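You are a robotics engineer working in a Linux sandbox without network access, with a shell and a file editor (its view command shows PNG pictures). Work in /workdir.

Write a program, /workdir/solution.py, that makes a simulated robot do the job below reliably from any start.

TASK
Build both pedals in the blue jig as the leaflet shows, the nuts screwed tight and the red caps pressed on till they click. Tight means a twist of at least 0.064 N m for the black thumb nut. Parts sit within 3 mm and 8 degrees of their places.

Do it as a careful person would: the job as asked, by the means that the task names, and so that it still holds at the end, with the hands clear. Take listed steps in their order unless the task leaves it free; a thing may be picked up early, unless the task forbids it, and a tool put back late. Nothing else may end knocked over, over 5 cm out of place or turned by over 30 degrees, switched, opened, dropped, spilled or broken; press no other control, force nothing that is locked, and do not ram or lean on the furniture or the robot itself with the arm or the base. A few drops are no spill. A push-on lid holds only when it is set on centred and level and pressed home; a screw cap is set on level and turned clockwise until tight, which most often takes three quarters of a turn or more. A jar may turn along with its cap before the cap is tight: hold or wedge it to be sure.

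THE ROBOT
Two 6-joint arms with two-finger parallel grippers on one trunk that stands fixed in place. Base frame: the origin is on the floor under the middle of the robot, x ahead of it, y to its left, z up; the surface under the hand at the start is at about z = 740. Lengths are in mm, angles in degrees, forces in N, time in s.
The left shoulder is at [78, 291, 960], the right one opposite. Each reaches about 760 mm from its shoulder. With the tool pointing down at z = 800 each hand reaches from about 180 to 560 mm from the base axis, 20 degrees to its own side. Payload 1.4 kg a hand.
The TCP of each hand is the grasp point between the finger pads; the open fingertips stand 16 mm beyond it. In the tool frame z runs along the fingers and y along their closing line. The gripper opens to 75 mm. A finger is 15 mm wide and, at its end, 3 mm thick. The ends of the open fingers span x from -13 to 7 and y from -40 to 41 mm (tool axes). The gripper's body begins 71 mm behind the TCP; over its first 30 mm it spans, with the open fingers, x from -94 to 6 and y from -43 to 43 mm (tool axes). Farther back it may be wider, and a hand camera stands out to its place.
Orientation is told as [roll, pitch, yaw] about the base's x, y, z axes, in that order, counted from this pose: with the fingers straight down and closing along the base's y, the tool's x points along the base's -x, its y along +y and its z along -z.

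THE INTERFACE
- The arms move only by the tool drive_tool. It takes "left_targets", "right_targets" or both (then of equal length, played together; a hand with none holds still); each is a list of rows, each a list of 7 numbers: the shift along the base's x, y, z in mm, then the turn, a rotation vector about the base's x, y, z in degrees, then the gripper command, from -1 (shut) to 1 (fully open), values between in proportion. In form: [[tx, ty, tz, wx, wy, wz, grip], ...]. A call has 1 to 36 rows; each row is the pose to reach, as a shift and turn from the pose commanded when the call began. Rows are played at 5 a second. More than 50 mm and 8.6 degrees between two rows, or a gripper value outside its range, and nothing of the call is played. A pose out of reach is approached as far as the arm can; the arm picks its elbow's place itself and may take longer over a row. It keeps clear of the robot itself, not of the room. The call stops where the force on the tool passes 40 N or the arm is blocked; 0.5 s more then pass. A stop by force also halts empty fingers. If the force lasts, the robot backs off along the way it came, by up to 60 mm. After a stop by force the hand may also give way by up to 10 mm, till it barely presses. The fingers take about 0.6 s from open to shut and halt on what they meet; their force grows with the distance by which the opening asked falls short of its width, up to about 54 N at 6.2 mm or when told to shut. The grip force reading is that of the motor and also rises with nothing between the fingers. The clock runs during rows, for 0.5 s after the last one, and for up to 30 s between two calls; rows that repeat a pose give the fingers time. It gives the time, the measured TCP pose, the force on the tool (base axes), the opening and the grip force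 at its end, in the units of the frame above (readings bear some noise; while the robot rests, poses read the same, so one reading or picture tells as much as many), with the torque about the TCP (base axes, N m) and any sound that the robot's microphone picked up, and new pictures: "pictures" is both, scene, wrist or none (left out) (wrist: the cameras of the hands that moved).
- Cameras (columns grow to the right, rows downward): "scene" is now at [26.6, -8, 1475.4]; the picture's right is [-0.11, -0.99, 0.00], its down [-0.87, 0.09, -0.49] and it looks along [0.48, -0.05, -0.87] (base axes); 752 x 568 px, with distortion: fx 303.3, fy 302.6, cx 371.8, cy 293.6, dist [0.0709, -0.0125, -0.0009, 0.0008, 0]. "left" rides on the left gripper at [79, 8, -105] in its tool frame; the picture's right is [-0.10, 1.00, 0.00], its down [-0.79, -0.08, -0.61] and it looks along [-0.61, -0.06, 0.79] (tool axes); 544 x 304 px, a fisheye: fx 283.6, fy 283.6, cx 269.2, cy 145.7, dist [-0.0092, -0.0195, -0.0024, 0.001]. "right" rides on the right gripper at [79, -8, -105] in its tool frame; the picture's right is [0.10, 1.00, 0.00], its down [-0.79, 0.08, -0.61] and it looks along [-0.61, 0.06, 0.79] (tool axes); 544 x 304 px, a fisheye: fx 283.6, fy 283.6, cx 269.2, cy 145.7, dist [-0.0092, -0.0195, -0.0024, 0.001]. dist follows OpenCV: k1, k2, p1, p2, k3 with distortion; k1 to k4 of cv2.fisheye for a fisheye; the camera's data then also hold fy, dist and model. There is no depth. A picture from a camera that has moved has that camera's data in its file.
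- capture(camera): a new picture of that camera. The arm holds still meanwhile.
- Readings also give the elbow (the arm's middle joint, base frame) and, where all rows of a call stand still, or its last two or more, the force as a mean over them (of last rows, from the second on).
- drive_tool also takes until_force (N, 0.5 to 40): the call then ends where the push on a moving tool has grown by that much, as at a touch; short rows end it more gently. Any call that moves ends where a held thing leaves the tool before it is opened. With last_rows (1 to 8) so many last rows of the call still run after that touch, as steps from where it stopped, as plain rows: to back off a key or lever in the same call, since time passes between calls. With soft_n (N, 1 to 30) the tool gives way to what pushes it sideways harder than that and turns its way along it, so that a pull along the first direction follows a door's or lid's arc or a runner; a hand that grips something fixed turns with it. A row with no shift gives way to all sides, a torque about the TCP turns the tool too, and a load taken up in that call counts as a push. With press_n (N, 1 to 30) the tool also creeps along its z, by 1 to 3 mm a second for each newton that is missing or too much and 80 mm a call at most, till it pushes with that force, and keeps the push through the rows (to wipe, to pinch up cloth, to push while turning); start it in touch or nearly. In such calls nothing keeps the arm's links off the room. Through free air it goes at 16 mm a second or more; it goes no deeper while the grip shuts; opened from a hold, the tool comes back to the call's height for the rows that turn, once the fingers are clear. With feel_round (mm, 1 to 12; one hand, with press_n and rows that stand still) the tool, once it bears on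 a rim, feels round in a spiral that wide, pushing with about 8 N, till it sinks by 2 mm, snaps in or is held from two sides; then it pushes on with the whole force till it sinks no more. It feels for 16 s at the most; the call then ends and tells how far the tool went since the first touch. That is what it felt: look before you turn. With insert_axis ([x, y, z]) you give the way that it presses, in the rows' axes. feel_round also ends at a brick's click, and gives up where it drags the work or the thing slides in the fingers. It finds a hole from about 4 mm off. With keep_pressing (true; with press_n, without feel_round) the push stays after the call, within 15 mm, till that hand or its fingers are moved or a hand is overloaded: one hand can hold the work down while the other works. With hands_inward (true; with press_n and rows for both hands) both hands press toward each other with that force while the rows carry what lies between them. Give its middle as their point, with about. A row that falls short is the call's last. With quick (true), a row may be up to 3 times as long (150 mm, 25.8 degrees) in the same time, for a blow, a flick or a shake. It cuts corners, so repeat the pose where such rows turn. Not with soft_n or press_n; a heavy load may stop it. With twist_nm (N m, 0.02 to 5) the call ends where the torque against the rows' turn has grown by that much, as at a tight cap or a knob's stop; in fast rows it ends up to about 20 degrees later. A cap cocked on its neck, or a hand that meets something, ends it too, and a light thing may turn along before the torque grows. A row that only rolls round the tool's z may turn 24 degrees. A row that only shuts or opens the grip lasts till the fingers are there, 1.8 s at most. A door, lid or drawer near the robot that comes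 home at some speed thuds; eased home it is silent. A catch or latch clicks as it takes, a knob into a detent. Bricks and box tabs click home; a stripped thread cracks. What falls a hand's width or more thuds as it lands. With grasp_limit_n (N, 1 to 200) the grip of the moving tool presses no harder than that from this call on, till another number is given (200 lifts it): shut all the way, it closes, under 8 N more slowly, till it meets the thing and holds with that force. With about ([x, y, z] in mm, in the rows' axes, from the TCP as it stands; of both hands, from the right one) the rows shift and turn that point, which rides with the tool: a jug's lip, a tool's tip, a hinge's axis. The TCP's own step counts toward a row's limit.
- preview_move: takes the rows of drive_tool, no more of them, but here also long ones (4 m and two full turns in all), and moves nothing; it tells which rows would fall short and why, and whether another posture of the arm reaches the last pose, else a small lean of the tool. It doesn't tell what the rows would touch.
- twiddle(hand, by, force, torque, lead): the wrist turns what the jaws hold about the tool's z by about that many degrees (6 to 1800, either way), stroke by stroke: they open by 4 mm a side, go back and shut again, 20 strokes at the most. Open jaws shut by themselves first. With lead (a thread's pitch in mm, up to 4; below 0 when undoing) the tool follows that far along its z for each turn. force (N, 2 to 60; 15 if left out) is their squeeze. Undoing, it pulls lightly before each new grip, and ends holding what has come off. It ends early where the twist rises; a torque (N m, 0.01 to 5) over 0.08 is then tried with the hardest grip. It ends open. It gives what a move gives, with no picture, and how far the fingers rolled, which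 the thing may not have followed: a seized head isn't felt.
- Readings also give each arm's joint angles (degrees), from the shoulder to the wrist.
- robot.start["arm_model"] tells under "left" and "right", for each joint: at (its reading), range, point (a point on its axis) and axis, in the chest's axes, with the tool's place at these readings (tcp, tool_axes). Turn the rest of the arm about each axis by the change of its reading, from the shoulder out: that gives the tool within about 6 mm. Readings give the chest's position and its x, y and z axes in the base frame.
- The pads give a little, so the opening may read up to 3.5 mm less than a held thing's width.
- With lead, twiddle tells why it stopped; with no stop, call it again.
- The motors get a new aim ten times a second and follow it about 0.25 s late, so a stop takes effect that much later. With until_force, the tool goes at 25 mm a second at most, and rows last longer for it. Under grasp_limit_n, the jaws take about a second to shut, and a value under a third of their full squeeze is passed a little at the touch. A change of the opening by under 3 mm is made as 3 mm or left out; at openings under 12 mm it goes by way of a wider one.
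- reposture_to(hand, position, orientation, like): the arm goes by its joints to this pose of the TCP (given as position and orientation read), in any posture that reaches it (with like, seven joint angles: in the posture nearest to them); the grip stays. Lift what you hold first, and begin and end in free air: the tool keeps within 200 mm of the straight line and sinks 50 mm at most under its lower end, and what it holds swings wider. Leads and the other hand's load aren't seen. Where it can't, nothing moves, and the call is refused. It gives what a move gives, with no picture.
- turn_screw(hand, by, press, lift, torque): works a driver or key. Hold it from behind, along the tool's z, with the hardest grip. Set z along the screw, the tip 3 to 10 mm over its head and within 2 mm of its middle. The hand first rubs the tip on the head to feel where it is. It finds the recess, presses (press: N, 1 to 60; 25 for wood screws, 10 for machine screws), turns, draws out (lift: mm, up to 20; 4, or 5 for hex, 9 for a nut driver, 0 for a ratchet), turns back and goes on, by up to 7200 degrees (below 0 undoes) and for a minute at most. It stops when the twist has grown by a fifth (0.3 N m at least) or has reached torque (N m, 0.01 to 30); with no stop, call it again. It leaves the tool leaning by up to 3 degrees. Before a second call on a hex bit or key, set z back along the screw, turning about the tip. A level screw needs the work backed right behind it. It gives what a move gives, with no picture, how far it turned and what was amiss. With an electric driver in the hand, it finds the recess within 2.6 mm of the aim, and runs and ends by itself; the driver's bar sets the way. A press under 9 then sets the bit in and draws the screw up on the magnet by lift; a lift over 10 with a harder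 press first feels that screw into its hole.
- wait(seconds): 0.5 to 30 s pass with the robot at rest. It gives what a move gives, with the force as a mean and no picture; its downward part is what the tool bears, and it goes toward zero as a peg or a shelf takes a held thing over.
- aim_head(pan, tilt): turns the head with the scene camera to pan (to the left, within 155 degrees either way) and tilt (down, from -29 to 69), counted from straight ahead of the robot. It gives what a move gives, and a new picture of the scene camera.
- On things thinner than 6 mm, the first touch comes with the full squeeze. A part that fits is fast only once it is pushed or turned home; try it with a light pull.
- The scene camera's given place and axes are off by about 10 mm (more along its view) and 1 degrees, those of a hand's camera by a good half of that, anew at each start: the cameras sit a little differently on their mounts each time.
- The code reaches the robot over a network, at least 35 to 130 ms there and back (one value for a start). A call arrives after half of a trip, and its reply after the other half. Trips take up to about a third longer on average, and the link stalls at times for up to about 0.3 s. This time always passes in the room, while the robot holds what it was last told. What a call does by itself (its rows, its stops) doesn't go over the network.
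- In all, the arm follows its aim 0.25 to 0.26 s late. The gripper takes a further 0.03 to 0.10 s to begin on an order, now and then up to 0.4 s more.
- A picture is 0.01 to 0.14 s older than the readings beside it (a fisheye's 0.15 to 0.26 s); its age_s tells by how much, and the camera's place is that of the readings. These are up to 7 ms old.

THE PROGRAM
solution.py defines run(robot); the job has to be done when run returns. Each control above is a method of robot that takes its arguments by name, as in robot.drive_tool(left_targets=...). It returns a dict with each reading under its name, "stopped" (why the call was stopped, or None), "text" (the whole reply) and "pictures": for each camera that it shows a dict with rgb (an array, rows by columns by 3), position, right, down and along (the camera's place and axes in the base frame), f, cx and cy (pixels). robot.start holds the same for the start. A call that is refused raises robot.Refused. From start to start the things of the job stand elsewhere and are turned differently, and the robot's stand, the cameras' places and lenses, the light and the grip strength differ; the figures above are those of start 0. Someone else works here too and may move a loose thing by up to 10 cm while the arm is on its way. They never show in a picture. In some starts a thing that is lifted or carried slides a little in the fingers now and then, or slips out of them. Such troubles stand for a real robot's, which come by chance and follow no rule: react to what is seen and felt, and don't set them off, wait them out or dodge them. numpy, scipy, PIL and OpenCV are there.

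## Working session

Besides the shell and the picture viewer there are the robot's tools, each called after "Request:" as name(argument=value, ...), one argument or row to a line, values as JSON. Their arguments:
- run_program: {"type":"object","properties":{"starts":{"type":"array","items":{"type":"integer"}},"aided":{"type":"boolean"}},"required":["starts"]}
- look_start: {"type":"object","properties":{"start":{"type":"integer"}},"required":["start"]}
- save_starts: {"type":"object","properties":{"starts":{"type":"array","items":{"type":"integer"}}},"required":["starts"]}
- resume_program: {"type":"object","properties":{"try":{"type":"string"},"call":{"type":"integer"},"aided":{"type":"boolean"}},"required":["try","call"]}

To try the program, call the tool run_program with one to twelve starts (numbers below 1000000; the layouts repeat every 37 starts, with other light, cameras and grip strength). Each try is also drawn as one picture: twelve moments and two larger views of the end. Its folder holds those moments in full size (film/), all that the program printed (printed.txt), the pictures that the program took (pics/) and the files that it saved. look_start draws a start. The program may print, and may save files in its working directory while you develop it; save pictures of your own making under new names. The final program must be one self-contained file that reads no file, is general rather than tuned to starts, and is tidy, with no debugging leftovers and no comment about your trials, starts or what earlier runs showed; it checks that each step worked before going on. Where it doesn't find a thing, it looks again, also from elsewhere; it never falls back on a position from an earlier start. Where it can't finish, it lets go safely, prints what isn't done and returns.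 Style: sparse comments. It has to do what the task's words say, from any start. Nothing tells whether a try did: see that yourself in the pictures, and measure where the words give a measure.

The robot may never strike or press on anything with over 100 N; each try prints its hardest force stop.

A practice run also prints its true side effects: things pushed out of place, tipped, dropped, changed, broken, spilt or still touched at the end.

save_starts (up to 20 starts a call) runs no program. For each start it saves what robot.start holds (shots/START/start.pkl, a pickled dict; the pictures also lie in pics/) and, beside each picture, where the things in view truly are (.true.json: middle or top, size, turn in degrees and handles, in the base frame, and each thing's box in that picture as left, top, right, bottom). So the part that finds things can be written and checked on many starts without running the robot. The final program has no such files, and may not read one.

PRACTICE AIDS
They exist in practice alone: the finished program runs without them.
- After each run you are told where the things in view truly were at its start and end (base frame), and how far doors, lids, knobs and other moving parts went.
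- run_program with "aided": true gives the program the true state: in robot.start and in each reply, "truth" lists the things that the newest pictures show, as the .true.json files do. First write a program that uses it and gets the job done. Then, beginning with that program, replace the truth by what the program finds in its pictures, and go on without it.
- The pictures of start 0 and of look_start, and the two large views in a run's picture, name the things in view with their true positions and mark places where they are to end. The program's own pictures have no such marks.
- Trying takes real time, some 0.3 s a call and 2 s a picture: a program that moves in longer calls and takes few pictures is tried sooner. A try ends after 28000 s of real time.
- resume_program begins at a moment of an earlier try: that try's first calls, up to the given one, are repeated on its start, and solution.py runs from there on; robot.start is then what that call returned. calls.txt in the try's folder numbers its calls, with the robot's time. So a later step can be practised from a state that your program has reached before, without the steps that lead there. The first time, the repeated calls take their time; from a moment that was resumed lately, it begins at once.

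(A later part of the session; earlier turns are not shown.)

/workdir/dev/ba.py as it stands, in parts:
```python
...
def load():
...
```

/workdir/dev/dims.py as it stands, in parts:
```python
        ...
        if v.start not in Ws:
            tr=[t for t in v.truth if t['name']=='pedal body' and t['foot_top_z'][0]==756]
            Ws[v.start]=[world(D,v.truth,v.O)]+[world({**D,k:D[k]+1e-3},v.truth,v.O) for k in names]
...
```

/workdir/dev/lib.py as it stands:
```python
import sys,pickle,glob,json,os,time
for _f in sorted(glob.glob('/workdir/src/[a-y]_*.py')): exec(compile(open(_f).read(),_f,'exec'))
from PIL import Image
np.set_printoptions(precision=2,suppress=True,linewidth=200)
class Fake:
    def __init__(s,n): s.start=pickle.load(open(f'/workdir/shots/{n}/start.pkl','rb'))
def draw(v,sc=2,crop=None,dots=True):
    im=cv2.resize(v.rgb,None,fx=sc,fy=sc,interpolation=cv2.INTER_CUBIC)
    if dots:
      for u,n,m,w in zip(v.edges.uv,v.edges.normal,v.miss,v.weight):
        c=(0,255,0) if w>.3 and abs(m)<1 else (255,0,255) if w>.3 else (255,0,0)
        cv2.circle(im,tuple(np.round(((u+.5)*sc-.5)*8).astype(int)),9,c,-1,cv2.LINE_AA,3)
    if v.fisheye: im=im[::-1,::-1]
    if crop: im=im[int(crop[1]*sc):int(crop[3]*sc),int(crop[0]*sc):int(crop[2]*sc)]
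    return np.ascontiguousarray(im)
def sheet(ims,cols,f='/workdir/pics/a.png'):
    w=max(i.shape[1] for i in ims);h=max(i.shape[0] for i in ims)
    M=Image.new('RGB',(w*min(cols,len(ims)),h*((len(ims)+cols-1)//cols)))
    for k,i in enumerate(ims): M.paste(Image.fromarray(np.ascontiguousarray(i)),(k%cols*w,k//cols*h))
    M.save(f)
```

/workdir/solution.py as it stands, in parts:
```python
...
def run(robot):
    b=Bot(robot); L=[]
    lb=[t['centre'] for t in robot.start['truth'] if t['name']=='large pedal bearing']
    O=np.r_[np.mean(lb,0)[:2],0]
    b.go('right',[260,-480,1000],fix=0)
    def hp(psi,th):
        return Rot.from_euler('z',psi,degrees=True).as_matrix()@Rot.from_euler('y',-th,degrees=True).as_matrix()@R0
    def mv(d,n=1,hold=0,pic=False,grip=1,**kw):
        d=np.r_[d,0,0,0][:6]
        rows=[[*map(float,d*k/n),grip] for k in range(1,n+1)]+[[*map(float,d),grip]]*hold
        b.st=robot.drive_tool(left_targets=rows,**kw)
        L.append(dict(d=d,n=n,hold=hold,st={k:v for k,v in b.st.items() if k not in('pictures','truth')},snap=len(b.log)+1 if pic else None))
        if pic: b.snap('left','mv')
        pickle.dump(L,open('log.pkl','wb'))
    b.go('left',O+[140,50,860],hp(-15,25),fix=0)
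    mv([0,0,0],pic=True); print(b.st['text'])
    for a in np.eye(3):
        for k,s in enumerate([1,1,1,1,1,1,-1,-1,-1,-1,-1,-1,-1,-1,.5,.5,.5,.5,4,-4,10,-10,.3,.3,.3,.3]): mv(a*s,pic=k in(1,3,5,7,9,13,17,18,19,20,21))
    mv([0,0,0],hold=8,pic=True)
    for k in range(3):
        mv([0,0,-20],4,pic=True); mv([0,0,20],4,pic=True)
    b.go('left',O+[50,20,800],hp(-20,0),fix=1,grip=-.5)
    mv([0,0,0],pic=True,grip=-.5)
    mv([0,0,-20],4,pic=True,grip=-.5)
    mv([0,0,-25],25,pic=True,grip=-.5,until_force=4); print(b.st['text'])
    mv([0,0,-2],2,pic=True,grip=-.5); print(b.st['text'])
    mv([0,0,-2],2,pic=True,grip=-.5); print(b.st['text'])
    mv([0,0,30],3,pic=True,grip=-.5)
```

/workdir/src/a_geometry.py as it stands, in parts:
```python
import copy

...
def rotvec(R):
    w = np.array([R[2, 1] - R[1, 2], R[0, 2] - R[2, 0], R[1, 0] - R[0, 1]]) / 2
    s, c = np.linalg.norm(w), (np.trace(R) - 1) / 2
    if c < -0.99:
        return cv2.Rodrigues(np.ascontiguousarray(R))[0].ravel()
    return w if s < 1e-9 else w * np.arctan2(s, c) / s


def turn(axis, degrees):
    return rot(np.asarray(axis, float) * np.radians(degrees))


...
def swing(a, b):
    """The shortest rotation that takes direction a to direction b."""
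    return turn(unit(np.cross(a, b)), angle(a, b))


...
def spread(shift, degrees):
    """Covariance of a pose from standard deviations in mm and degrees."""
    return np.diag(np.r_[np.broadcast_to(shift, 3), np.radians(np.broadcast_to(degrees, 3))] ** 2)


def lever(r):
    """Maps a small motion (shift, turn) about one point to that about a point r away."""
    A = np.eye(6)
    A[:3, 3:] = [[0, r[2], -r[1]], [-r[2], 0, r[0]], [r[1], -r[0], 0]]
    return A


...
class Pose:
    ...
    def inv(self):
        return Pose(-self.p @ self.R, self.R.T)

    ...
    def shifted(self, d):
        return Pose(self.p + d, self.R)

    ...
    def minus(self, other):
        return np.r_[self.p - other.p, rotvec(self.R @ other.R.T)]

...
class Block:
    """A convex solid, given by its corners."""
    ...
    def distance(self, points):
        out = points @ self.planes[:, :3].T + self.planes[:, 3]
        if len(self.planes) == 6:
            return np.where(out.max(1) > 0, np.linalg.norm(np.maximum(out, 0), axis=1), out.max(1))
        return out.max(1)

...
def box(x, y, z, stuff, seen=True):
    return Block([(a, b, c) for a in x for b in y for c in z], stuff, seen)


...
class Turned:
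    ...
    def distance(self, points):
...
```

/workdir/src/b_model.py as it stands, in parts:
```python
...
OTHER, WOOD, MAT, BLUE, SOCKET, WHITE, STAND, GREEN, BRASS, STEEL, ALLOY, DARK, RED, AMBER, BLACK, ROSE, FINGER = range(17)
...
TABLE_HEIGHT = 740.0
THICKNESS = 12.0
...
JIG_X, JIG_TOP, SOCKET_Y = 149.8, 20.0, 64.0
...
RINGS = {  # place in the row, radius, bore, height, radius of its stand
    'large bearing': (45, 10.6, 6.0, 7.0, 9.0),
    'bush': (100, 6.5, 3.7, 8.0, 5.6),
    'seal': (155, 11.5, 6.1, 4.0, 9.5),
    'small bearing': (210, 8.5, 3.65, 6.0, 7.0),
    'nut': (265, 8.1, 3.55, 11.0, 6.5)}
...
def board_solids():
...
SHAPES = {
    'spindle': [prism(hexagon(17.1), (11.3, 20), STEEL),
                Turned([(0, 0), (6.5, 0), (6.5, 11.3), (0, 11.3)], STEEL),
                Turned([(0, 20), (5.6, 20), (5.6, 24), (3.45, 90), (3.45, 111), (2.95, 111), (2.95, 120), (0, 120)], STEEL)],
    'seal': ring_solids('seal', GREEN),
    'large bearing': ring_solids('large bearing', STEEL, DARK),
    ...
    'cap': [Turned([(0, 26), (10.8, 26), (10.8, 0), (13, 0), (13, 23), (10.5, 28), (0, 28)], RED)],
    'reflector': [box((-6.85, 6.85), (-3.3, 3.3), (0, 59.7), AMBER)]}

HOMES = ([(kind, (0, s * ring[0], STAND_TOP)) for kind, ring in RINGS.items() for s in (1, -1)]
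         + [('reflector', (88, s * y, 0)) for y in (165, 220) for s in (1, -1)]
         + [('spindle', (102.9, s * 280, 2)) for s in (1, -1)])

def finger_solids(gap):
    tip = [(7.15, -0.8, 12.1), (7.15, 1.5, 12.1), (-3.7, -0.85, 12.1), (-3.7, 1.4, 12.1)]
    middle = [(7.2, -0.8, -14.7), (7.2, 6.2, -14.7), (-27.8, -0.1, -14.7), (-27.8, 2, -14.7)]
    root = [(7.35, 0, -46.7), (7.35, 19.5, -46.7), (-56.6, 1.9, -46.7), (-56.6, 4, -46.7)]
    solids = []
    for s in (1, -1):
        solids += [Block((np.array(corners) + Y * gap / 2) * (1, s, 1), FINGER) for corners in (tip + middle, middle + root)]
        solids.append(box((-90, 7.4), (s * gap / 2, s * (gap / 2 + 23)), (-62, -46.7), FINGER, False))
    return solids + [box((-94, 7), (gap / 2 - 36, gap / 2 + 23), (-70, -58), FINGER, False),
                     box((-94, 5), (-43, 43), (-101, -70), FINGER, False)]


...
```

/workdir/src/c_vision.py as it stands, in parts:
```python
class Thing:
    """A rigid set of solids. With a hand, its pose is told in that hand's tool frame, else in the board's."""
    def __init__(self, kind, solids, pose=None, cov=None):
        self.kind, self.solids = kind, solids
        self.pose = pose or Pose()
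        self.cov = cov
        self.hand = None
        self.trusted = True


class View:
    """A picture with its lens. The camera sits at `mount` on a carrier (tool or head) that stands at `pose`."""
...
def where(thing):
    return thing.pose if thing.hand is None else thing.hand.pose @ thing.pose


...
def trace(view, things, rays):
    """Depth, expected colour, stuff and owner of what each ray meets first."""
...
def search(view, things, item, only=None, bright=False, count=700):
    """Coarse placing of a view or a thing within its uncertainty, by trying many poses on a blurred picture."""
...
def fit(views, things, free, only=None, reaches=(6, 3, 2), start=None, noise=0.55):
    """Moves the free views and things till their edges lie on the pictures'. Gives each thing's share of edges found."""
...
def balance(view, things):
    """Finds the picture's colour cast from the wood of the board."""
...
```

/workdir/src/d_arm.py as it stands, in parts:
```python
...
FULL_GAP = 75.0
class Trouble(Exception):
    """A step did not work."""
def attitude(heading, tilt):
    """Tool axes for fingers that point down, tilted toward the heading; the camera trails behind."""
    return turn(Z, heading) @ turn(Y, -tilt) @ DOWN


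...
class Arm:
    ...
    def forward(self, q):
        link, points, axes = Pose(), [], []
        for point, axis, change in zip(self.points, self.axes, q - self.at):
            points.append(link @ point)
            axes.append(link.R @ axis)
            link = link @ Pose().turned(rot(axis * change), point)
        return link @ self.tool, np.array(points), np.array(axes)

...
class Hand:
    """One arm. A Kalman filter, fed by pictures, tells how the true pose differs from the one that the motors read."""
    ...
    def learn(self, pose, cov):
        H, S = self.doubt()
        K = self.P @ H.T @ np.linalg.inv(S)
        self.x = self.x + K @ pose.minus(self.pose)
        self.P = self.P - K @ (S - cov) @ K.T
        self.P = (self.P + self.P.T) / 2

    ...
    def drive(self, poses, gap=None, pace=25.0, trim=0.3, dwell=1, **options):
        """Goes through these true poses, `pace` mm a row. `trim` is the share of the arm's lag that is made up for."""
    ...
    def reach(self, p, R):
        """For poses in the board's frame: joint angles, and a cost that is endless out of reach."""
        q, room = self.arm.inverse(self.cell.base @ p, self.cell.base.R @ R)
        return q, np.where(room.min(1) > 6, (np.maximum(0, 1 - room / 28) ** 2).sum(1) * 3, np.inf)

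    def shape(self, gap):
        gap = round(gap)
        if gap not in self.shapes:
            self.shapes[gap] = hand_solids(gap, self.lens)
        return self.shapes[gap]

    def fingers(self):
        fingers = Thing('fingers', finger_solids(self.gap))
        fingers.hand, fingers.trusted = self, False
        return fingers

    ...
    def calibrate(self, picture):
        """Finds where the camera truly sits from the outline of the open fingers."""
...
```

```bash
cd /workdir && python3 - <<'E'
s=open('src/b_model.py').read()
s=s[:s.index('def finger_solids')]+'''def finger_blocks(gap, slack=0.0):
    tip = [(6.3, 0, 14), (6.3, 2.8, 14), (-5.7, -0.15, 14), (-5.7, 2.5, 14)]
    middle = [(6.4, 0, -13.2), (6.4, 7.55, -13.2), (-29.4, 0.6, -13.2), (-29.4, 2.5 + 4 * slack, -13.2)]
    root = [(6.6, 0, -45.2), (6.6, 20.7, -45.2), (-58.9, 2.9, -45.2), (-58.9, 4.5 + 14 * slack, -45.2)]
    blocks = []
    for s in (1, -1):
        blocks += [Block((np.array(corners) + Y * gap / 2) * (1, s, 1), FINGER) for corners in (tip + middle, middle + root)]
        blocks.append(box((-90, 6.6 + slack), (s * gap / 2, s * (gap / 2 + 24 + slack)), (-61 - 9 * slack, -45.2), FINGER, False))
    return blocks


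def finger_solids(gap):
    return finger_blocks(gap) + [box((-94, 6.5), (gap / 2 - 36, gap / 2 + 23), (-69, -57), FINGER, False),
                                 box((-94, 4), (-43, 43), (-101, -70), FINGER, False)]


def hand_solids(gap, lens):
    """The room that a hand takes, in its tool frame."""
    camera = [lens @ (x, y, z) for x in (-16, 16) for y in (-15, 15) for z in (-26, 4)]
    bar = [np.add(end, (0, y, z)) for end in ((0, 0, -110), lens @ (0, 0, -12)) for y in (-9, 9) for z in (-9, 9)]
    return finger_blocks(gap, 1) + [box((-95, 8), (-44, 44), (-101, -56), FINGER), box((-90, 0), (-45, 45), (-270, -101), FINGER),
                                    Block(camera, FINGER), Block(bar, FINGER)]
'''
open('src/b_model.py','w').write(s)
s=open('src/d_arm.py').read()
s=s.replace("self.shapes[gap] = hand_solids(gap, self.lens)","self.shapes[gap] = Bulk(hand_solids(gap, self.lens))")
open('src/d_arm.py','w').write(s)
s=open('src/c_vision.py').read()
s=s.replace("""        self.trusted = True

""","""        self.trusted = True
        self.skin = np.vstack([solid.skin(3 if solid.radius < 100 else 12) for solid in solids])

""",1)
open('src/c_vision.py','w').write(s)
E
cat > src/e_plan.py <<'E'


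SPARE = 4.5  # room between an open finger and the part
SYMMETRY = {'spindle': 60, 'body': 180, 'reflector': 180}


class Bulk:
    """Convex blocks that move together."""

    def __init__(self, blocks):
        self.blocks = blocks
        most = max(len(block.planes) for block in blocks)
        self.planes = np.stack([np.resize(block.planes, (most, 4)) for block in blocks], 1).astype(np.float32)
        self.skin = np.vstack([block.skin(15) for block in blocks] + [block.corners for block in blocks])

    def carrying(self, thing, pose):
        corners = [(x, y, z) for x, y, z in itertools.product(*zip(thing.skin.min(0), thing.skin.max(0)))]
        return Bulk(self.blocks + [Block(pose @ corners, OTHER)])


class Room:
    """What a hand must keep clear of."""

    def __init__(self, things):
        self.points = np.vstack([where(thing) @ thing.skin for thing in things])
        self.slabs = [(where(thing), solid) for thing in things for solid in thing.solids if solid.radius > 100]

    def clearance(self, pose, bulk, most=20.0):
        skin = pose @ bulk.skin
        near = self.points[((self.points > skin.min(0) - most) & (self.points < skin.max(0) + most)).all(1)]
        gaps = [solid.distance(at.local(skin)).min() for at, solid in self.slabs]
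        if len(near):
            local = np.vstack([pose.local(near).T, np.ones(len(near))]).astype(np.float32)
            gaps.append((bulk.planes @ local).max(0).min())
        return float(min(most, *gaps))


class Grip:
    """The tool's pose in a part's frame when it holds the part at a point, `depth` along the fingers."""

    def __init__(self, point, R, width, depth, cost):
        self.pose = Pose(point - R @ (0.3, 0, depth), R)
        self.point, self.width, self.cost = np.array(point, float), width, cost
        self.opening = min(FULL_GAP, width + 2 * SPARE)


def grips_for(kind):
    upright, around = range(-40, 51, 5), [t for t in range(-140, 141, 10)]
    if kind in RINGS:
        _, r, _, h, _ = RINGS[kind]
        corner = lambda tilt: 6 * abs(np.sin(np.radians(tilt)))
        return [Grip(Z * h / 2, attitude(0, t), 2 * r, np.clip(14 - (h / 2 + below - corner(t)) / np.cos(np.radians(t)), 5, most), cost)
                for t in upright for below, most, cost in ((3, 10, 0), (-1.3, 13, 3))]
    if kind == 'spindle':
        return [Grip(Z * z, attitude(a, t), width, 5, cost) for a in range(0, 60, 10) for t in upright
                for z, width, cost in ((60, 8.9, 0), (98, 6.9, 0.7))]
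    if kind == 'reflector':
        return [Grip(Z * 53, attitude(a, t), width, 8, cost) for t in upright for a, width, cost in ((0, 6.6, 0), (90, 13.7, 0.5))]
    if kind == 'cap':
        return [Grip(Z * z, attitude(0, t), 26, depth, cost) for t in range(-140, 141, 5)
                for z, depth, cost in ((15, 5, 0), (15, 9, 0.7))]
    grips = [Grip(Z * 71, attitude(a, t), 25.8, depth, cost) for a in range(0, 180, 15) for t in (upright if a % 90 else around)
             for depth, cost in ((7, 0), (10, 0.7))]
    grips += [Grip(Z * z, attitude(0, t), 20.2, 8, 0.3) for z in (24, 36, 46) for t in around if abs(t) > 35]
    grips += [Grip((0, y, 56), attitude(90, t), 19.3, 6, 1.5) for y in (-36.6, 36.6) for t in around]
    return grips + [Grip((0, y, 34.9), turn(X, 90) @ attitude(0, t), 61.8, 7, 2) for y in (-36.6, 36.6) for t in range(0, 360, 15)]


GRIPS = {kind: grips_for(kind) for kind in SHAPES}


class Stop:
    """A place where a part is taken or left: it moves upright over `rise`, and is let go at one of the heights in `drops`."""

    def __init__(self, pose, rise, drops=(0.0,), cost=0.0):
        self.pose, self.rise, self.drops, self.cost = pose, rise, drops, cost


class Leg:
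    """One carry: which hand, which grip, and the part's pose at both ends."""

    def __init__(self, hand, grip, source, stop, target, drop, cost):
        self.hand, self.grip, self.source, self.stop, self.target, self.drop, self.cost = hand, grip, source, stop, target, drop, cost


def awkwardness(R):
    """A hand sees best, and sags least, when it points down with a slight tilt."""
    tilt = np.degrees(np.arctan2(-R[:, 2, 0], -R[:, 2, 2])) - 12
    return (tilt / np.where(tilt > 0, 24, 40)) ** 2 + 12 * R[:, 2, 1] ** 2


class Router:
    """Finds the cheapest carries that take a part to a goal, setting it down on the way where one grip cannot do."""

    def __init__(self, cell, thing, others, start, goals, spots=(), banned=()):
        self.thing, self.room, self.stops = thing, Room(others), [start, *goals, *spots]
        self.goals = 1 + len(goals)
        self.grips = GRIPS[thing.kind]
        self.hands = cell.hands
        self.turns = [Pose(R=turn(Z, a)) for a in range(0, 360, SYMMETRY.get(thing.kind, 15))]
        self.own = Room([Thing(thing.kind, thing.solids)]) if thing.kind in ('body', 'spindle') else None
        held = [[spun @ grip.pose for spun in self.turns] for grip in self.grips]
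        p, R = np.array([[h.p for h in row] for row in held]), np.array([[h.R for h in row] for row in held])
        self.cost = np.full((len(self.stops), len(self.hands)) + p.shape[:2], np.inf)
        for n, stop in enumerate(self.stops):
            at, axes = stop.pose @ p, stop.pose.R @ R
            usable = (axes[..., 2, 2] < -0.55) & (np.abs(axes[..., 2, 1]) < 0.4)
            at, axes = at[usable], axes[usable]
            for h, hand in enumerate(self.hands):
                low, high = (hand.reach(at + Z * z, axes)[1] for z in (stop.drops[0], stop.rise + 12))
                self.cost[n, h][usable] = awkwardness(axes) + (low + high) / 2 + stop.cost
        for hand, grip in banned:
            self.cost[0, self.hands.index(hand), [g for g, other in enumerate(self.grips) if alike(grip, other)]] += 4
        self.cost = (self.cost + np.array([grip.cost for grip in self.grips])[:, None] / 2).reshape(len(self.stops), -1, len(self.turns))
        self.best, self.checked = self.cost.min(2), {}

    def parts(self, n, k, s):
        return self.stops[n], self.hands[k // len(self.grips)], self.grips[k % len(self.grips)], self.stops[n].pose @ self.turns[s]

    def check(self, n, k, s):
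        stop, hand, grip, pose = self.parts(n, k, s)
        bulk, tool = hand.shape(grip.opening), pose @ grip.pose
        if self.own and self.own.clearance(grip.pose, bulk) < 1.5:
            self.cost[:, k] = self.best[:, k] = np.inf
            return
        penalty = np.inf
        for drop in stop.drops:
            gap = self.room.clearance(tool.shifted(Z * drop), bulk)
            if gap > (0.8 if drop == stop.drops[-1] else 2.0):
                above = min(self.room.clearance(tool.shifted(Z * z), bulk) for z in np.arange(drop + 8, stop.rise + 35, 16))
                if above > 2:
                    penalty = 1.5 * (1 - min(gap, 5) / 5) ** 2 + 2 * (1 - min(above, 10) / 10) ** 2 + 0.04 * (drop - stop.drops[0])
                break
        self.checked[n, k, s] = drop
        self.cost[n, k, s] += penalty
        self.best[n, k] = self.cost[n, k].min()

    def cheapest(self, most_legs):
        value, trail, best = self.best[0], [], (np.inf, [])
        for _ in range(most_legs):
            total = value + self.best
            via, arrival = total.argmin(1), total.min(1)
            n = 1 + int(arrival[1:self.goals].argmin())
            if arrival[n] < best[0]:
                chain = [(n, via[n])]
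                for came, origin in reversed(trail):
                    m = origin[chain[-1][1]]
                    chain += [(m, chain[-1][1]), (m, came[m])]
                best = arrival[n], [(0, chain[-1][1])] + chain[::-1]
            if len(self.stops) == self.goals:
                break
            onward = (arrival[:, None] + self.best + 3)[self.goals:]
            trail.append((via, onward.argmin(0) + self.goals))
            value = onward.min(0)
        return best

    def legs(self, most_legs=1):
        for _ in range(6000):
            cost, chain = self.cheapest(most_legs)
            chain = [(n, k, int(self.cost[n, k].argmin())) for n, k in chain]
            unchecked = [key for key in chain if key not in self.checked]
            if not unchecked:
                return [Leg(*self.parts(*a)[1:], self.stops[b[0]], self.parts(*b)[3], self.checked[b], cost)
                        for a, b in zip(chain[::2], chain[1::2])]
            for key in unchecked:
                self.check(*key)
        return []


def alike(a, b):
    difference = a.pose.minus(b.pose)
    return np.linalg.norm(a.point - b.point) < 5 and np.degrees(np.linalg.norm(difference[3:])) < 18


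def free_path(hand, goal, room, bulk):
    """Poses that lead to the goal clear of the room: up, across by the joints, and down."""
    start, base = hand.pose, hand.cell.base.inv()
    ends = []
    for pose in (start, goal):
        least = min(room.clearance(pose, bulk), 3) - 0.5
        lifts = [pose]
        for z in range(15, 181, 15):
            lifted = pose.shifted(Z * z)
            if np.isinf(hand.reach(lifted.p[None], lifted.R[None])[1][0]) or room.clearance(lifted, bulk) < least:
                break
            lifts.append(lifted)
        ends.append(lifts)
    options = [(15 * (i + j) + 4 * bulge, i, j, bulge) for i in (0, 2, 4, 7, 10, 12) for j in (0, 2, 4, 7, 10, 12) for bulge in (0, 15, 30, 50)]
    options = sorted({(c, min(i, len(ends[0]) - 1), min(j, len(ends[1]) - 1), b) for c, i, j, b in options})
    for margin in (14, 7):
        tried = set()
        for _, i, j, bulge in options:
            if (i, j, bulge) in tried:
                continue
            tried.add((i, j, bulge))
            a, b = ends[0][i], ends[1][j]
            qa, qb = (hand.reach(pose.p[None], pose.R[None])[0][0] for pose in (a, b))
            count = int(max(np.linalg.norm(a.p - b.p) / 12, np.degrees(np.abs(qa - qb).max()) / 4, bulge / 1.2)) + 1
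            floors = [room.clearance(pose, bulk) - 0.5 for pose in (a, b)]
            path = {}
            for k in sorted(range(1, count), key=lambda k: -(k & -k)):
                t = k / count
                q = qa + t * (qb - qa) - np.radians(bulge) * np.sin(np.pi * t) * np.eye(6)[1]
                pose = path[k] = base @ hand.arm.forward(q)[0]
                needed = min(margin, *(floor + 0.2 * np.linalg.norm(pose.p - end.p) for floor, end in zip(floors, (a, b))))
                if q[1] < hand.arm.range[1, 0] + 0.2 or room.clearance(pose, bulk) < needed:
                    break
            else:
                return [a] * (2 if i else 0) + [path[k] for k in range(2, count - 1, 2)] + [b] * (2 if j else 0) + [goal]
    raise Trouble('no free way for the %s hand' % hand.side)
E
sed -i 's/^import copy$/import itertools/' src/a_geometry.py
cat > src/f_cell.py <<'E'


class Cell:
    """The workplace as the robot knows it."""

    def __init__(self, robot):
        self.robot = robot
        self.base = Pose((350, 0, TABLE_HEIGHT + THICKNESS))
        self.hands = [Hand(self, side) for side in ('left', 'right')]
        self.board = Thing('board', board_solids())
        self.table = Thing('table', [box((-130, 520), (-700, 700), (-60, -THICKNESS), OTHER, False)])
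        self.shelf = Thing('shelf', [box((-150, 146), (-480, 480), (TABLE_HEIGHT + 60, TABLE_HEIGHT + 146), OTHER, False)])
        self.parts = [Thing(kind, SHAPES[kind], Pose(place), spread((0.3, 0.3, 0.2), 0.6)) for kind, place in HOMES]
        self.ghosts = []

    def settle(self, base):
        self.base = base
        self.shelf.pose = base.inv()

    def scene(self):
        return [self.board] + self.parts

    def obstacles(self, *but):
        return [self.board, self.table, self.shelf] + [p for p in self.parts if p not in but and p.hand is None] + self.ghosts

    def park(self, hand):
        if not hand.parked:
            side = np.sign(hand.arm.points[0, 1])
            self.travel(hand, self.base.inv() @ Pose((250, 460 * side, TABLE_HEIGHT + 250), attitude(20 * side, 10)), FULL_GAP)
            hand.parked = True

    def travel(self, hand, goal, gap=None):
        """Takes a hand through free air to a pose; the fingers go to `gap` on the way."""
        bulk = hand.shape(hand.opening if hand.load is None else max(hand.gap, 0))
        if hand.load is not None:
            bulk = bulk.carrying(hand.load, hand.load.pose)
        elif gap is not None:
            bulk = Bulk(bulk.blocks + hand.shape(gap).blocks) if abs(gap - hand.opening) > 1 else bulk
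        room = Room(self.obstacles())
        if gap is not None and hand.load is None and room.clearance(hand.pose, bulk) < 2:
            self.travel(hand, goal)
            reply = hand.drive([goal], gap, dwell=3)
        else:
            reply = hand.drive(free_path(hand, goal, room, bulk), gap, pace=30)
        if reply['stopped'] or np.linalg.norm(hand.pose.p - goal.p) > 15:
            raise Trouble('the %s hand did not get through: %s' % (hand.side, reply['stopped']))

    def look(self, hand, *free):
        """Takes a picture, and corrects from it the hand's pose and those of the given things."""
        view = hand.view()
        scene = self.scene()
        expected, poses = view.pose, [thing.pose for thing in free]
        cov = view.cov
        for widen in (0, 1):
            view.pose, view.cov = expected, cov + widen * spread(8, 1.5)
            for thing, pose in zip(free, poses):
                thing.pose = pose
            if widen or np.sqrt(np.trace(cov[:3, :3])) > 3.5:
                search(view, scene + view.riders, view, only=[t for t in scene if t.trusted and t.hand is None])
            balance(view, scene)
            found = fit([view], scene, [view, *free], reaches=(7, 4, 2.5, 2), start=[expected] + poses)
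            if found > 0.5:
                break
        note('look', hand, view, expected, found, free, poses) #DEV
        if found > 0.35:
            hand.P[19:22, 19:22] += widen * 25 * np.eye(3)
            hand.learn(view.pose, view.fitted + spread(0.2, 0.06) / 2)
        return view
E
cat > dev/hooks.py <<'E'
import pickle, time as _time
LOG=[]; _T0=_time.time()
def f1(v): return '['+' '.join('%.1f'%a for a in np.ravel(v))+']'
def f6(e): return f1(e[:3])+f1(np.degrees(e[3:]))
def say(*a): print(*a,flush=True)
def note(tag,hand,view,expected,found,free,poses):
    n=len(LOG); cell=hand.cell
    rec=dict(n=n,side=hand.side,rgb=view.rgb,lens=(view.f,view.c,view.dist,view.fisheye),pose=(view.pose.p,view.pose.R),expected=(expected.p,expected.R),mount=(view.mount.p,view.mount.R),cov=view.cov,gap=hand.gap,
        read=(hand.read.p,hand.read.R),q=hand.q,slack=hand.slack,base=(cell.base.p,cell.base.R),found=found,
        edges=(view.edges.uv.astype('f2'),view.miss.astype('f2'),view.weight.astype('f2')),uv=view.edges.uv.astype('f4'),
        parts=[(t.kind,t.pose.p,t.pose.R,t.hand is not None,t.trusted,t in free,t.cov,poses[free.index(t)].p if t in free else None,poses[free.index(t)].R if t in free else None) for t in cell.parts])
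    LOG.append(n); pickle.dump(rec,open('look_%03d.pkl'%n,'wb'))
    say('  #%d %s %d %.2f e%s'%(n,hand.side[0],len(view.miss),found,f6(view.pose.minus(expected))),*['| %s %d %.2f d%s'%(t.kind,t.shown,t.found,f6(t.pose.minus(p))) for t,p in zip(free,poses)])
def cheat(cell):
    truth=cell.robot.start['truth']
    O=np.mean([t['centre'] for t in truth if t['name']=='large pedal bearing'],0); O[2]=752
    cell.settle(Pose(O))
    for t in truth:
        if t['name']=='pedal body': cell.parts.append(Thing('body',SHAPES['body'],Pose(np.array(t['centre'])-O-Z*40,turn(Z,t['yaw']+90)),spread(.7,.7)))
E
cat > mk.sh <<'E'
#!/bin/bash
# mk.sh [dev|final] [main file]
cd /workdir
if [ "$1" = final ]; then cat src/[a-z]_*.py | grep -v '#DEV' > solution.py
else cat src/[a-y]_*.py dev/hooks.py ${2:-src/z_run.py} > solution.py; fi
python3 -m py_compile solution.py && wc -l solution.py
E
chmod +x mk.sh
cat > /tmp/t.py <<'E'
exec(open('/workdir/dev/lib.py').read()); exec(open('/workdir/dev/hooks.py').read())
def hd(R): return round(np.degrees(np.arctan2(-R[0,1],R[1,1]))),round(np.degrees(np.arctan2(-R[2,0],-R[2,2])))
for n in map(int,sys.argv[1:]):
    r=Fake(n); r.start['truth']=json.load(open(f'shots/{n}/pics/000_scene.true.json')); 
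    if isinstance(r.start['truth'],dict): r.start['truth']=r.start['truth']['things']
    c=Cell(r); cheat(c); print(n,c.base.p)
    for kind,z,rise,drops in (('spindle',0,25,(0,)),('seal',22,104,np.arange(0,50,4.)),('large bearing',26,100,np.arange(0,50,4.)),('body',26,100,(0,)),('small bearing',100,26,np.arange(0,14,1.)),('nut',114,12,(0,))):
        for s in(1,-1):
            t=time.time(); th=max([p for p in c.parts if p.kind==kind and abs(p.pose.p[0]-JIG_X)+abs(abs(p.pose.p[1])-64)>1],key=lambda p:p.pose.p[1]*s)
            L=Router(c,th,c.obstacles(th),Stop(th.pose,15),[Stop(Pose((JIG_X,s*64,z)),rise,drops)]).legs()
            for l in L: print(kind,s,l.hand.side,hd((l.source@l.grip.pose).R),hd((l.target@l.grip.pose).R),l.drop,round(l.cost,1),round(time.time()-t,2))
            if not L: print(kind,s,'none',time.time()-t)
            th.pose=Pose((JIG_X,s*64,z))
E
export OMP_NUM_THREADS=1; ls shots/0 shots/0/pics; python3 /tmp/t.py 0 32 7
```

```text
shots/0:
pics
start.pkl

shots/0/pics:
000_left.json
000_left.png
000_left.true.json
000_right.json
000_right.png
000_right.true.json
000_scene.json
000_scene.png
000_scene.true.json
0 [332. -25. 752.]
spindle 1 left (30, 15) (-30, 15) 0 0.0 0.03
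spindle -1 right (0, 15) (0, 15) 0 0.0 0.03
seal 1 left (45, 20) (-60, 20) 32.0 1.7 0.91
seal -1 right (-15, 20) (15, 20) 32.0 1.8 1.26
large bearing 1 left (-45, 20) (-60, 20) 28.0 1.6 0.8
large bearing -1 right (45, 15) (15, 15) 28.0 1.5 1.24
body 1 left (-45, 25) (-45, 25) 0 0.6 0.05
body -1 right (36, 20) (45, 20) 0 0.3 0.04
small bearing 1 left (0, 20) (-45, 20) 8.0 1.5 0.61
small bearing -1 right (15, 15) (0, 15) 8.0 1.3 0.9
nut 1 left (15, 20) (0, 20) 0 0.6 0.1
nut -1 right (15, 15) (45, 15) 0 0.3 0.12
32 [ 432. -125.  752.]
spindle 1 left (30, 40) (-30, 40) 0 3.8 0.09
spindle -1 right (10, 20) (10, 20) 0 0.4 0.1
seal 1 right (45, 30) (30, 30) 24.0 3.3 0.26
seal -1 right (45, 25) (15, 25) 28.0 2.2 0.43
large bearing 1 right (45, 30) (30, 30) 20.0 2.9 0.26
large bearing -1 right (45, 25) (15, 25) 24.0 1.9 0.31
body 1 none 0.02365589141845703
body -1 right (-44, 35) (45, 35) 0 1.9 0.05
small bearing 1 right (15, 30) (30, 30) 9.0 3.1 0.28
small bearing -1 right (15, 25) (15, 25) 8.0 2.1 0.29
nut 1 right (15, 35) (15, 35) 0 2.2 0.08
nut -1 right (15, 25) (15, 25) 0 1.0 0.08
7 [232. -75. 752.]
spindle 1 left (0, 15) (0, 15) 0 0.0 0.04
spindle -1 right (0, 15) (0, 15) 0 0.0 0.03
seal 1 left (-120, 15) (-75, 15) 32.0 1.7 3.14
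seal -1 right (60, 5) (0, 5) 36.0 1.8 2.1
large bearing 1 left (-120, 15) (-75, 15) 28.0 1.6 2.03
large bearing -1 right (60, 15) (15, 15) 28.0 1.6 1.35
body 1 left (-54, 20) (-45, 20) 0 0.2 0.03
body -1 right (-91, 10) (0, 10) 0 0.1 0.05
small bearing 1 right (60, 10) (0, 10) 8.0 1.3 1.48
small bearing -1 right (45, 0) (-45, 0) 8.0 1.4 0.94
nut 1 left (-75, 10) (-45, 10) 0 0.4 0.14
nut -1 right (-60, 5) (15, 5) 0 0.5 0.16
```

```bash
cd /workdir && cat > dev/x1.py <<'E'


SQUEEZE = {'seal': 10, 'cap': 20}
def hd(R): return round(np.degrees(np.arctan2(-R[0,1],R[1,1]))),round(np.degrees(np.arctan2(-R[2,0],-R[2,2])))
def st(hand,r=None): return 'gap %.1f F%s lag%s %s'%(hand.gap,f1(hand.force),f1(hand.read.minus(hand.sent)[:3]),(r['stopped'] or '') if r else '')+(' '.join(l for l in r['text'].split('\n') if 'sound' in l or 'hear' in l) if r else '')
def pick(c,thing,leg):
    hand,grip=leg.hand,leg.grip
    for o in c.hands:
        if o is not hand: c.park(o)
    held=thing.pose.inv()@leg.source@grip.pose
    c.travel(hand,(thing.pose@held).shifted(Z*30),grip.opening)
    c.look(hand,thing)
    for k in range(4):
        g=thing.pose@held
        hand.drive([g.shifted(Z*22),g] if k==0 else [g],pace=8,trim=.3 if k==0 else .8)
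        c.look(hand,thing); e=hand.pose.minus(thing.pose@held); say('  at grasp',f6(e))
        if np.linalg.norm(e[:3])<1: break
    r=hand.drive([],0,dwell=7,trim=0,grasp_limit_n=SQUEEZE.get(thing.kind,30)); say('  shut',st(hand,r),r[hand.side+'_grip_force'])
    c.look(hand,thing)
    thing.pose=hand.pose.inv()@thing.pose; thing.hand=hand; hand.load=thing
    A=lever(thing.pose.p-thing.pose@grip.point); thing.cov=A@spread((.6,.3,.6),(1,2,1))@A.T
    r=hand.drive([hand.pose.shifted(Z*(20 if thing.kind in RINGS else 30))],pace=8); say('  lifted',st(hand,r))
    c.look(hand,thing)
def tool_for(thing,leg,target):
    if thing.kind in SYMMETRY: return target@thing.pose.inv()
    R=(leg.target@leg.grip.pose).R; R=swing(R@thing.pose.axis,target.axis)@R
    return Pose(target.p-R@thing.pose.p,R)
def place(c,thing,leg,heights,guide=None):
    hand=leg.hand; free=[thing]+([guide] if guide else [])
    def tgt(z):
        if guide is None: return leg.target.shifted(Z*z)
        return Pose(guide.pose@(0,0,leg.target.p[2]+z-guide.pose.p[2]),swing(Z,guide.pose.axis)@leg.target.R)
    c.travel(hand,tool_for(thing,leg,tgt(leg.stop.rise+8)))
    c.look(hand,*free)
    for z,tries,tol in heights:
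        for k in range(tries):
            r=hand.drive([tool_for(thing,leg,tgt(z))],pace=4,trim=.8 if k else .2)
            c.look(hand,*free); e=where(thing).minus(tgt(z)); say('  z',z,'err',f6(e),st(hand,r))
            if np.hypot(*e[:2])<tol: break
    thing.pose=where(thing); thing.hand=hand.load=None
    r=hand.drive([],leg.grip.opening,dwell=5,trim=0); say('  open',st(hand,r))
    thing.pose=Pose(tgt(0).p,tgt(0).R); thing.cov=spread((.3,.3,1.5),1)
    c.look(hand,*free); say('  lies',f1(thing.pose.p),f1(np.degrees(rotvec(thing.pose.R))))
    hand.drive([hand.pose.shifted(Z*max(30,leg.stop.rise-leg.drop+10))],pace=12)
    c.look(hand,*free); say('  lies',f1(thing.pose.p),f1(np.degrees(rotvec(thing.pose.R))))
def do(c,kind,s,z,rise,drops,heights,guide=None,y=0):
    th=max([p for p in c.parts if p.kind==kind and not getattr(p,'done',0)],key=lambda p:p.pose.p[1]*s)
    leg,=Router(c,th,c.obstacles(th),Stop(th.pose,15),[Stop(Pose((JIG_X,s*64+y,z)),rise,drops)]).legs()
    say(kind,s,leg.hand.side,hd((leg.source@leg.grip.pose).R),hd((leg.target@leg.grip.pose).R),leg.drop,f1(leg.grip.point))
    pick(c,th,leg); place(c,th,leg,[h for h in heights if h[0]>leg.drop]+[(leg.drop,1,1)],guide); th.done=1
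    return th
def run(robot):
    c=Cell(robot); cheat(c)
    for h in c.hands: say('cal',h.calibrate(robot.start['pictures'][h.side]))
    L,R=c.hands; c.park(R)
    c.travel(L,Pose((60,60,70),attitude(-20,0)),30); c.look(L)
    for z in (30,20,17,15,13,11,9,30):
        r=L.drive([Pose((60,60,z),attitude(-20,0))],pace=3,trim=0); c.look(L); say('touch',z,f1(L.pose.p),st(L,r))
    S={}
    for s in(1,-1):
        S[s]=do(c,'spindle',s,2,24,(0,),[(23,4,.5),(14,2,.5),(9,2,.5),(5,1,1)])
        A=lever(-Z*10); S[s].cov=A@spread(.2,1)@A.T
    for s in(1,-1): do(c,'seal',s,22,104,np.arange(0,50,4.),[(104,3,1),(90,1,1),(60,1,1)],S[s])
    for s in(1,-1): do(c,'large bearing',s,26,100,np.arange(0,50,4.),[(100,3,1),(86,1,1),(60,1,1)],S[s])
    for s in(1,-1): do(c,'body',s,26,100,(0,),[(100,3,1),(80,1,1),(40,1,1),(16,3,.6),(9,2,.5),(4,1,1)],S[s])
E
./mk.sh dev dev/x1.py
```

```text
1220 solution.py
```

Request:
run_program(
  starts=[0],
  aided=true,
)

```text
start 0: the program crashed; ended at 268 s after 205 calls; force stops 0; side effects: ped body a is still touched; picture: runs/008_start0/film.png
truly, at the start (base frame, mm): pedal spindle middle [435.0, 255.0, 814.0], turned -90.0 degrees; green shaft seal middle [332.0, 130.0, 764.0], turned -90.0 degrees; large pedal bearing middle [332.0, 20.0, 765.0], turned -90.0 degrees; pedal body middle [512.0, 190.0, 796.0], turned -90.0 degrees; small pedal bearing middle [332.0, 185.0, 765.0], turned -90.0 degrees; brass bush middle [332.0, 75.0, 766.0], turned -90.0 degrees; amber reflector middle [420.0, 140.0, 782.0], turned -90.0 degrees; amber reflector middle [420.0, 195.0, 782.0], turned -90.0 degrees; pedal spindle middle [435.0, -305.0, 814.0], turned -90.0 degrees; green shaft seal middle [332.0,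 -180.0, 764.0], turned -90.0 degrees; large pedal bearing middle [332.0, -70.0, 765.0], turned -90.0 degrees; pedal body middle [380.0, -207.0, 792.0], turned -99.0 degrees; small pedal bearing middle [332.0, -235.0, 765.0], turned -90.0 degrees; brass bush middle [332.0, -125.0, 766.0], turned -90.0 degrees; amber reflector middle [420.0, -190.0, 782.0], turned -90.0 degrees; amber reflector middle [420.0, -245.0, 782.0], turned -90.0 degrees
truly, at the end (base frame, mm): pedal spindle middle [482.0, 39.0, 816.0], turned -150.0 degrees; green shaft seal middle [482.0, 39.0, 778.0], turned 165.0 degrees; large pedal bearing middle [482.0, 39.0, 783.0], turned -105.0 degrees; pedal body middle [446.0, 58.0, 976.0], turned 21.0 degrees; small pedal bearing middle [332.0, 185.0, 765.0], turned -90.0 degrees; brass bush middle [332.0, 75.0, 766.0], turned -90.0 degrees; amber reflector middle [420.0, 140.0, 782.0], turned -90.0 degrees; amber reflector middle [420.0, 195.0, 782.0], turned -90.0 degrees; pedal spindle middle [482.0, -89.0, 816.0], turned -90.0 degrees; green shaft seal middle [482.0, -89.0, 778.0], turned -80.0 degrees; large pedal bearing middle [482.0, -89.0, 783.0], turned -123.0 degrees; pedal body middle [380.0, -207.0, 792.0], turned -99.0 degrees; small pedal bearing middle [332.0, -235.0, 765.0], turned -90.0 degrees; brass bush middle [332.0, -125.0, 766.0], turned -90.0 degrees; amber reflector middle [420.0, -190.0, 782.0], turned -90.0 degrees; amber reflector middle [420.0, -245.0, 782.0], turned -90.0 degrees
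0.63 e[-0.1 0.0 -0.2][-0.1 -0.1 0.0] | large bearing 65 0.61 d[-0.1 -0.0 0.0][-0.0 -0.8 0.0] | spindle 60 0.06 d[0.1 -0.2 -0.0][-1.3 -0.5 0.0]
  z 32.0 err [0.3 -1.8 1.0][1.6 -0.9 -45.1] gap 19.9 F[-0.9 0.3 1.2] lag[-0.3 -0.8 1.1] 
  open gap 30.0 F[0.4 0.4 0.9] lag[-0.4 -0.8 1.0] 
  #91 r 814 0.66 e[-0.0 -0.0 -0.2][-0.0 -0.0 -0.1] | large bearing 79 0.66 d[0.1 -0.4 1.9][1.1 0.0 0.0] | spindle 66 0.48 d[-0.0 0.2 -0.0][1.3 0.3 -0.0]
  lies [149.9 -64.1 27.9] [-0.4 -0.0 15.0]
  #92 r 741 0.63 e[-0.2 -0.7 -0.5][0.0 0.1 -0.1] | large bearing 41 0.19 d[0.3 0.2 3.3][-0.2 0.2 -0.0] | spindle 68 0.68 d[-0.1 0.1 -0.0][0.0 0.3 0.0]
  lies [150.1 -63.9 31.3] [-0.6 0.2 15.0]
body 1 left (-45, 25) (-45, 25) 0 [0.0 0.0 71.0]
  #93 l 975 0.74 e[-0.6 -1.2 -0.1][-0.2 0.1 -0.1] | body 295 0.64 d[0.3 -0.3 -0.0][-0.4 -0.3 -0.4]
  #94 l 1063 0.68 e[0.5 0.7 0.1][-0.0 -0.1 0.2] | body 343 0.46 d[-0.2 -0.0 -0.1][0.2 0.3 0.2]
  at grasp [0.9 0.5 1.3][-0.2 -0.5 0.1]
  #95 l 1069 0.67 e[0.1 0.4 -0.1][-0.1 0.0 0.1] | body 344 0.46 d[0.0 -0.1 -0.0][-0.0 0.0 -0.0]
  at grasp [0.1 0.7 -0.2][0.0 -0.1 0.0]
  shut gap 25.4 F[-0.4 0.4 1.1] lag[0.3 -0.3 0.0]  25.8
  #96 l 1048 0.67 e[-0.2 -0.6 0.1][-0.1 0.0 -0.1] | body 325 0.44 d[0.2 -0.2 -0.0][0.4 0.1 2.6]
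  lifted gap 25.4 F[0.4 0.3 -2.1] lag[-1.1 1.1 -3.4] 
  #97 l 1035 0.67 e[-0.2 0.1 -0.6][0.0 0.1 0.0] | body 335 0.42 d[0.1 0.0 -0.0][-0.1 0.1 -0.2]
Traceback (most recent call last):
  File "solution.py", line 1220, in run
    for s in(1,-1): do(c,'body',s,26,100,(0,),[(100,3,1),(80,1,1),(40,1,1),(16,3,.6),(9,2,.5),(4,1,1)],S[s])
                    ~~^^^^^^^^^^^^^^^^^^^^^^^^^^^^^^^^^^^^^^^^^^^^^^^^^^^^^^^^^^^^^^^^^^^^^^^^^^^^^^^^^^^^^^
  File "solution.py", line 1205, in do
    pick(c,th,leg); place(c,th,leg,[h for h in heights if h[0]>leg.drop]+[(leg.drop,1,1)],guide); th.done=1
                    ~~~~~^^^^^^^^^^^^^^^^^^^^^^^^^^^^^^^^^^^^^^^^^^^^^^^^^^^^^^^^^^^^^^^^^^^^^^^
  File "solution.py", line 1188, in place
    c.travel(hand,tool_for(thing,leg,tgt(leg.stop.rise+8)))
    ~~~~~~~~^^^^^^^^^^^^^^^^^^^^^^^^^^^^^^^^^^^^^^^^^^^^^^^
  File "solution.py", line 1114, in travel
    raise Trouble('the %s hand did not get through: %s' % (hand.side, reply['stopped']))
<run_path>.Trouble: the left hand did not get through: None
```

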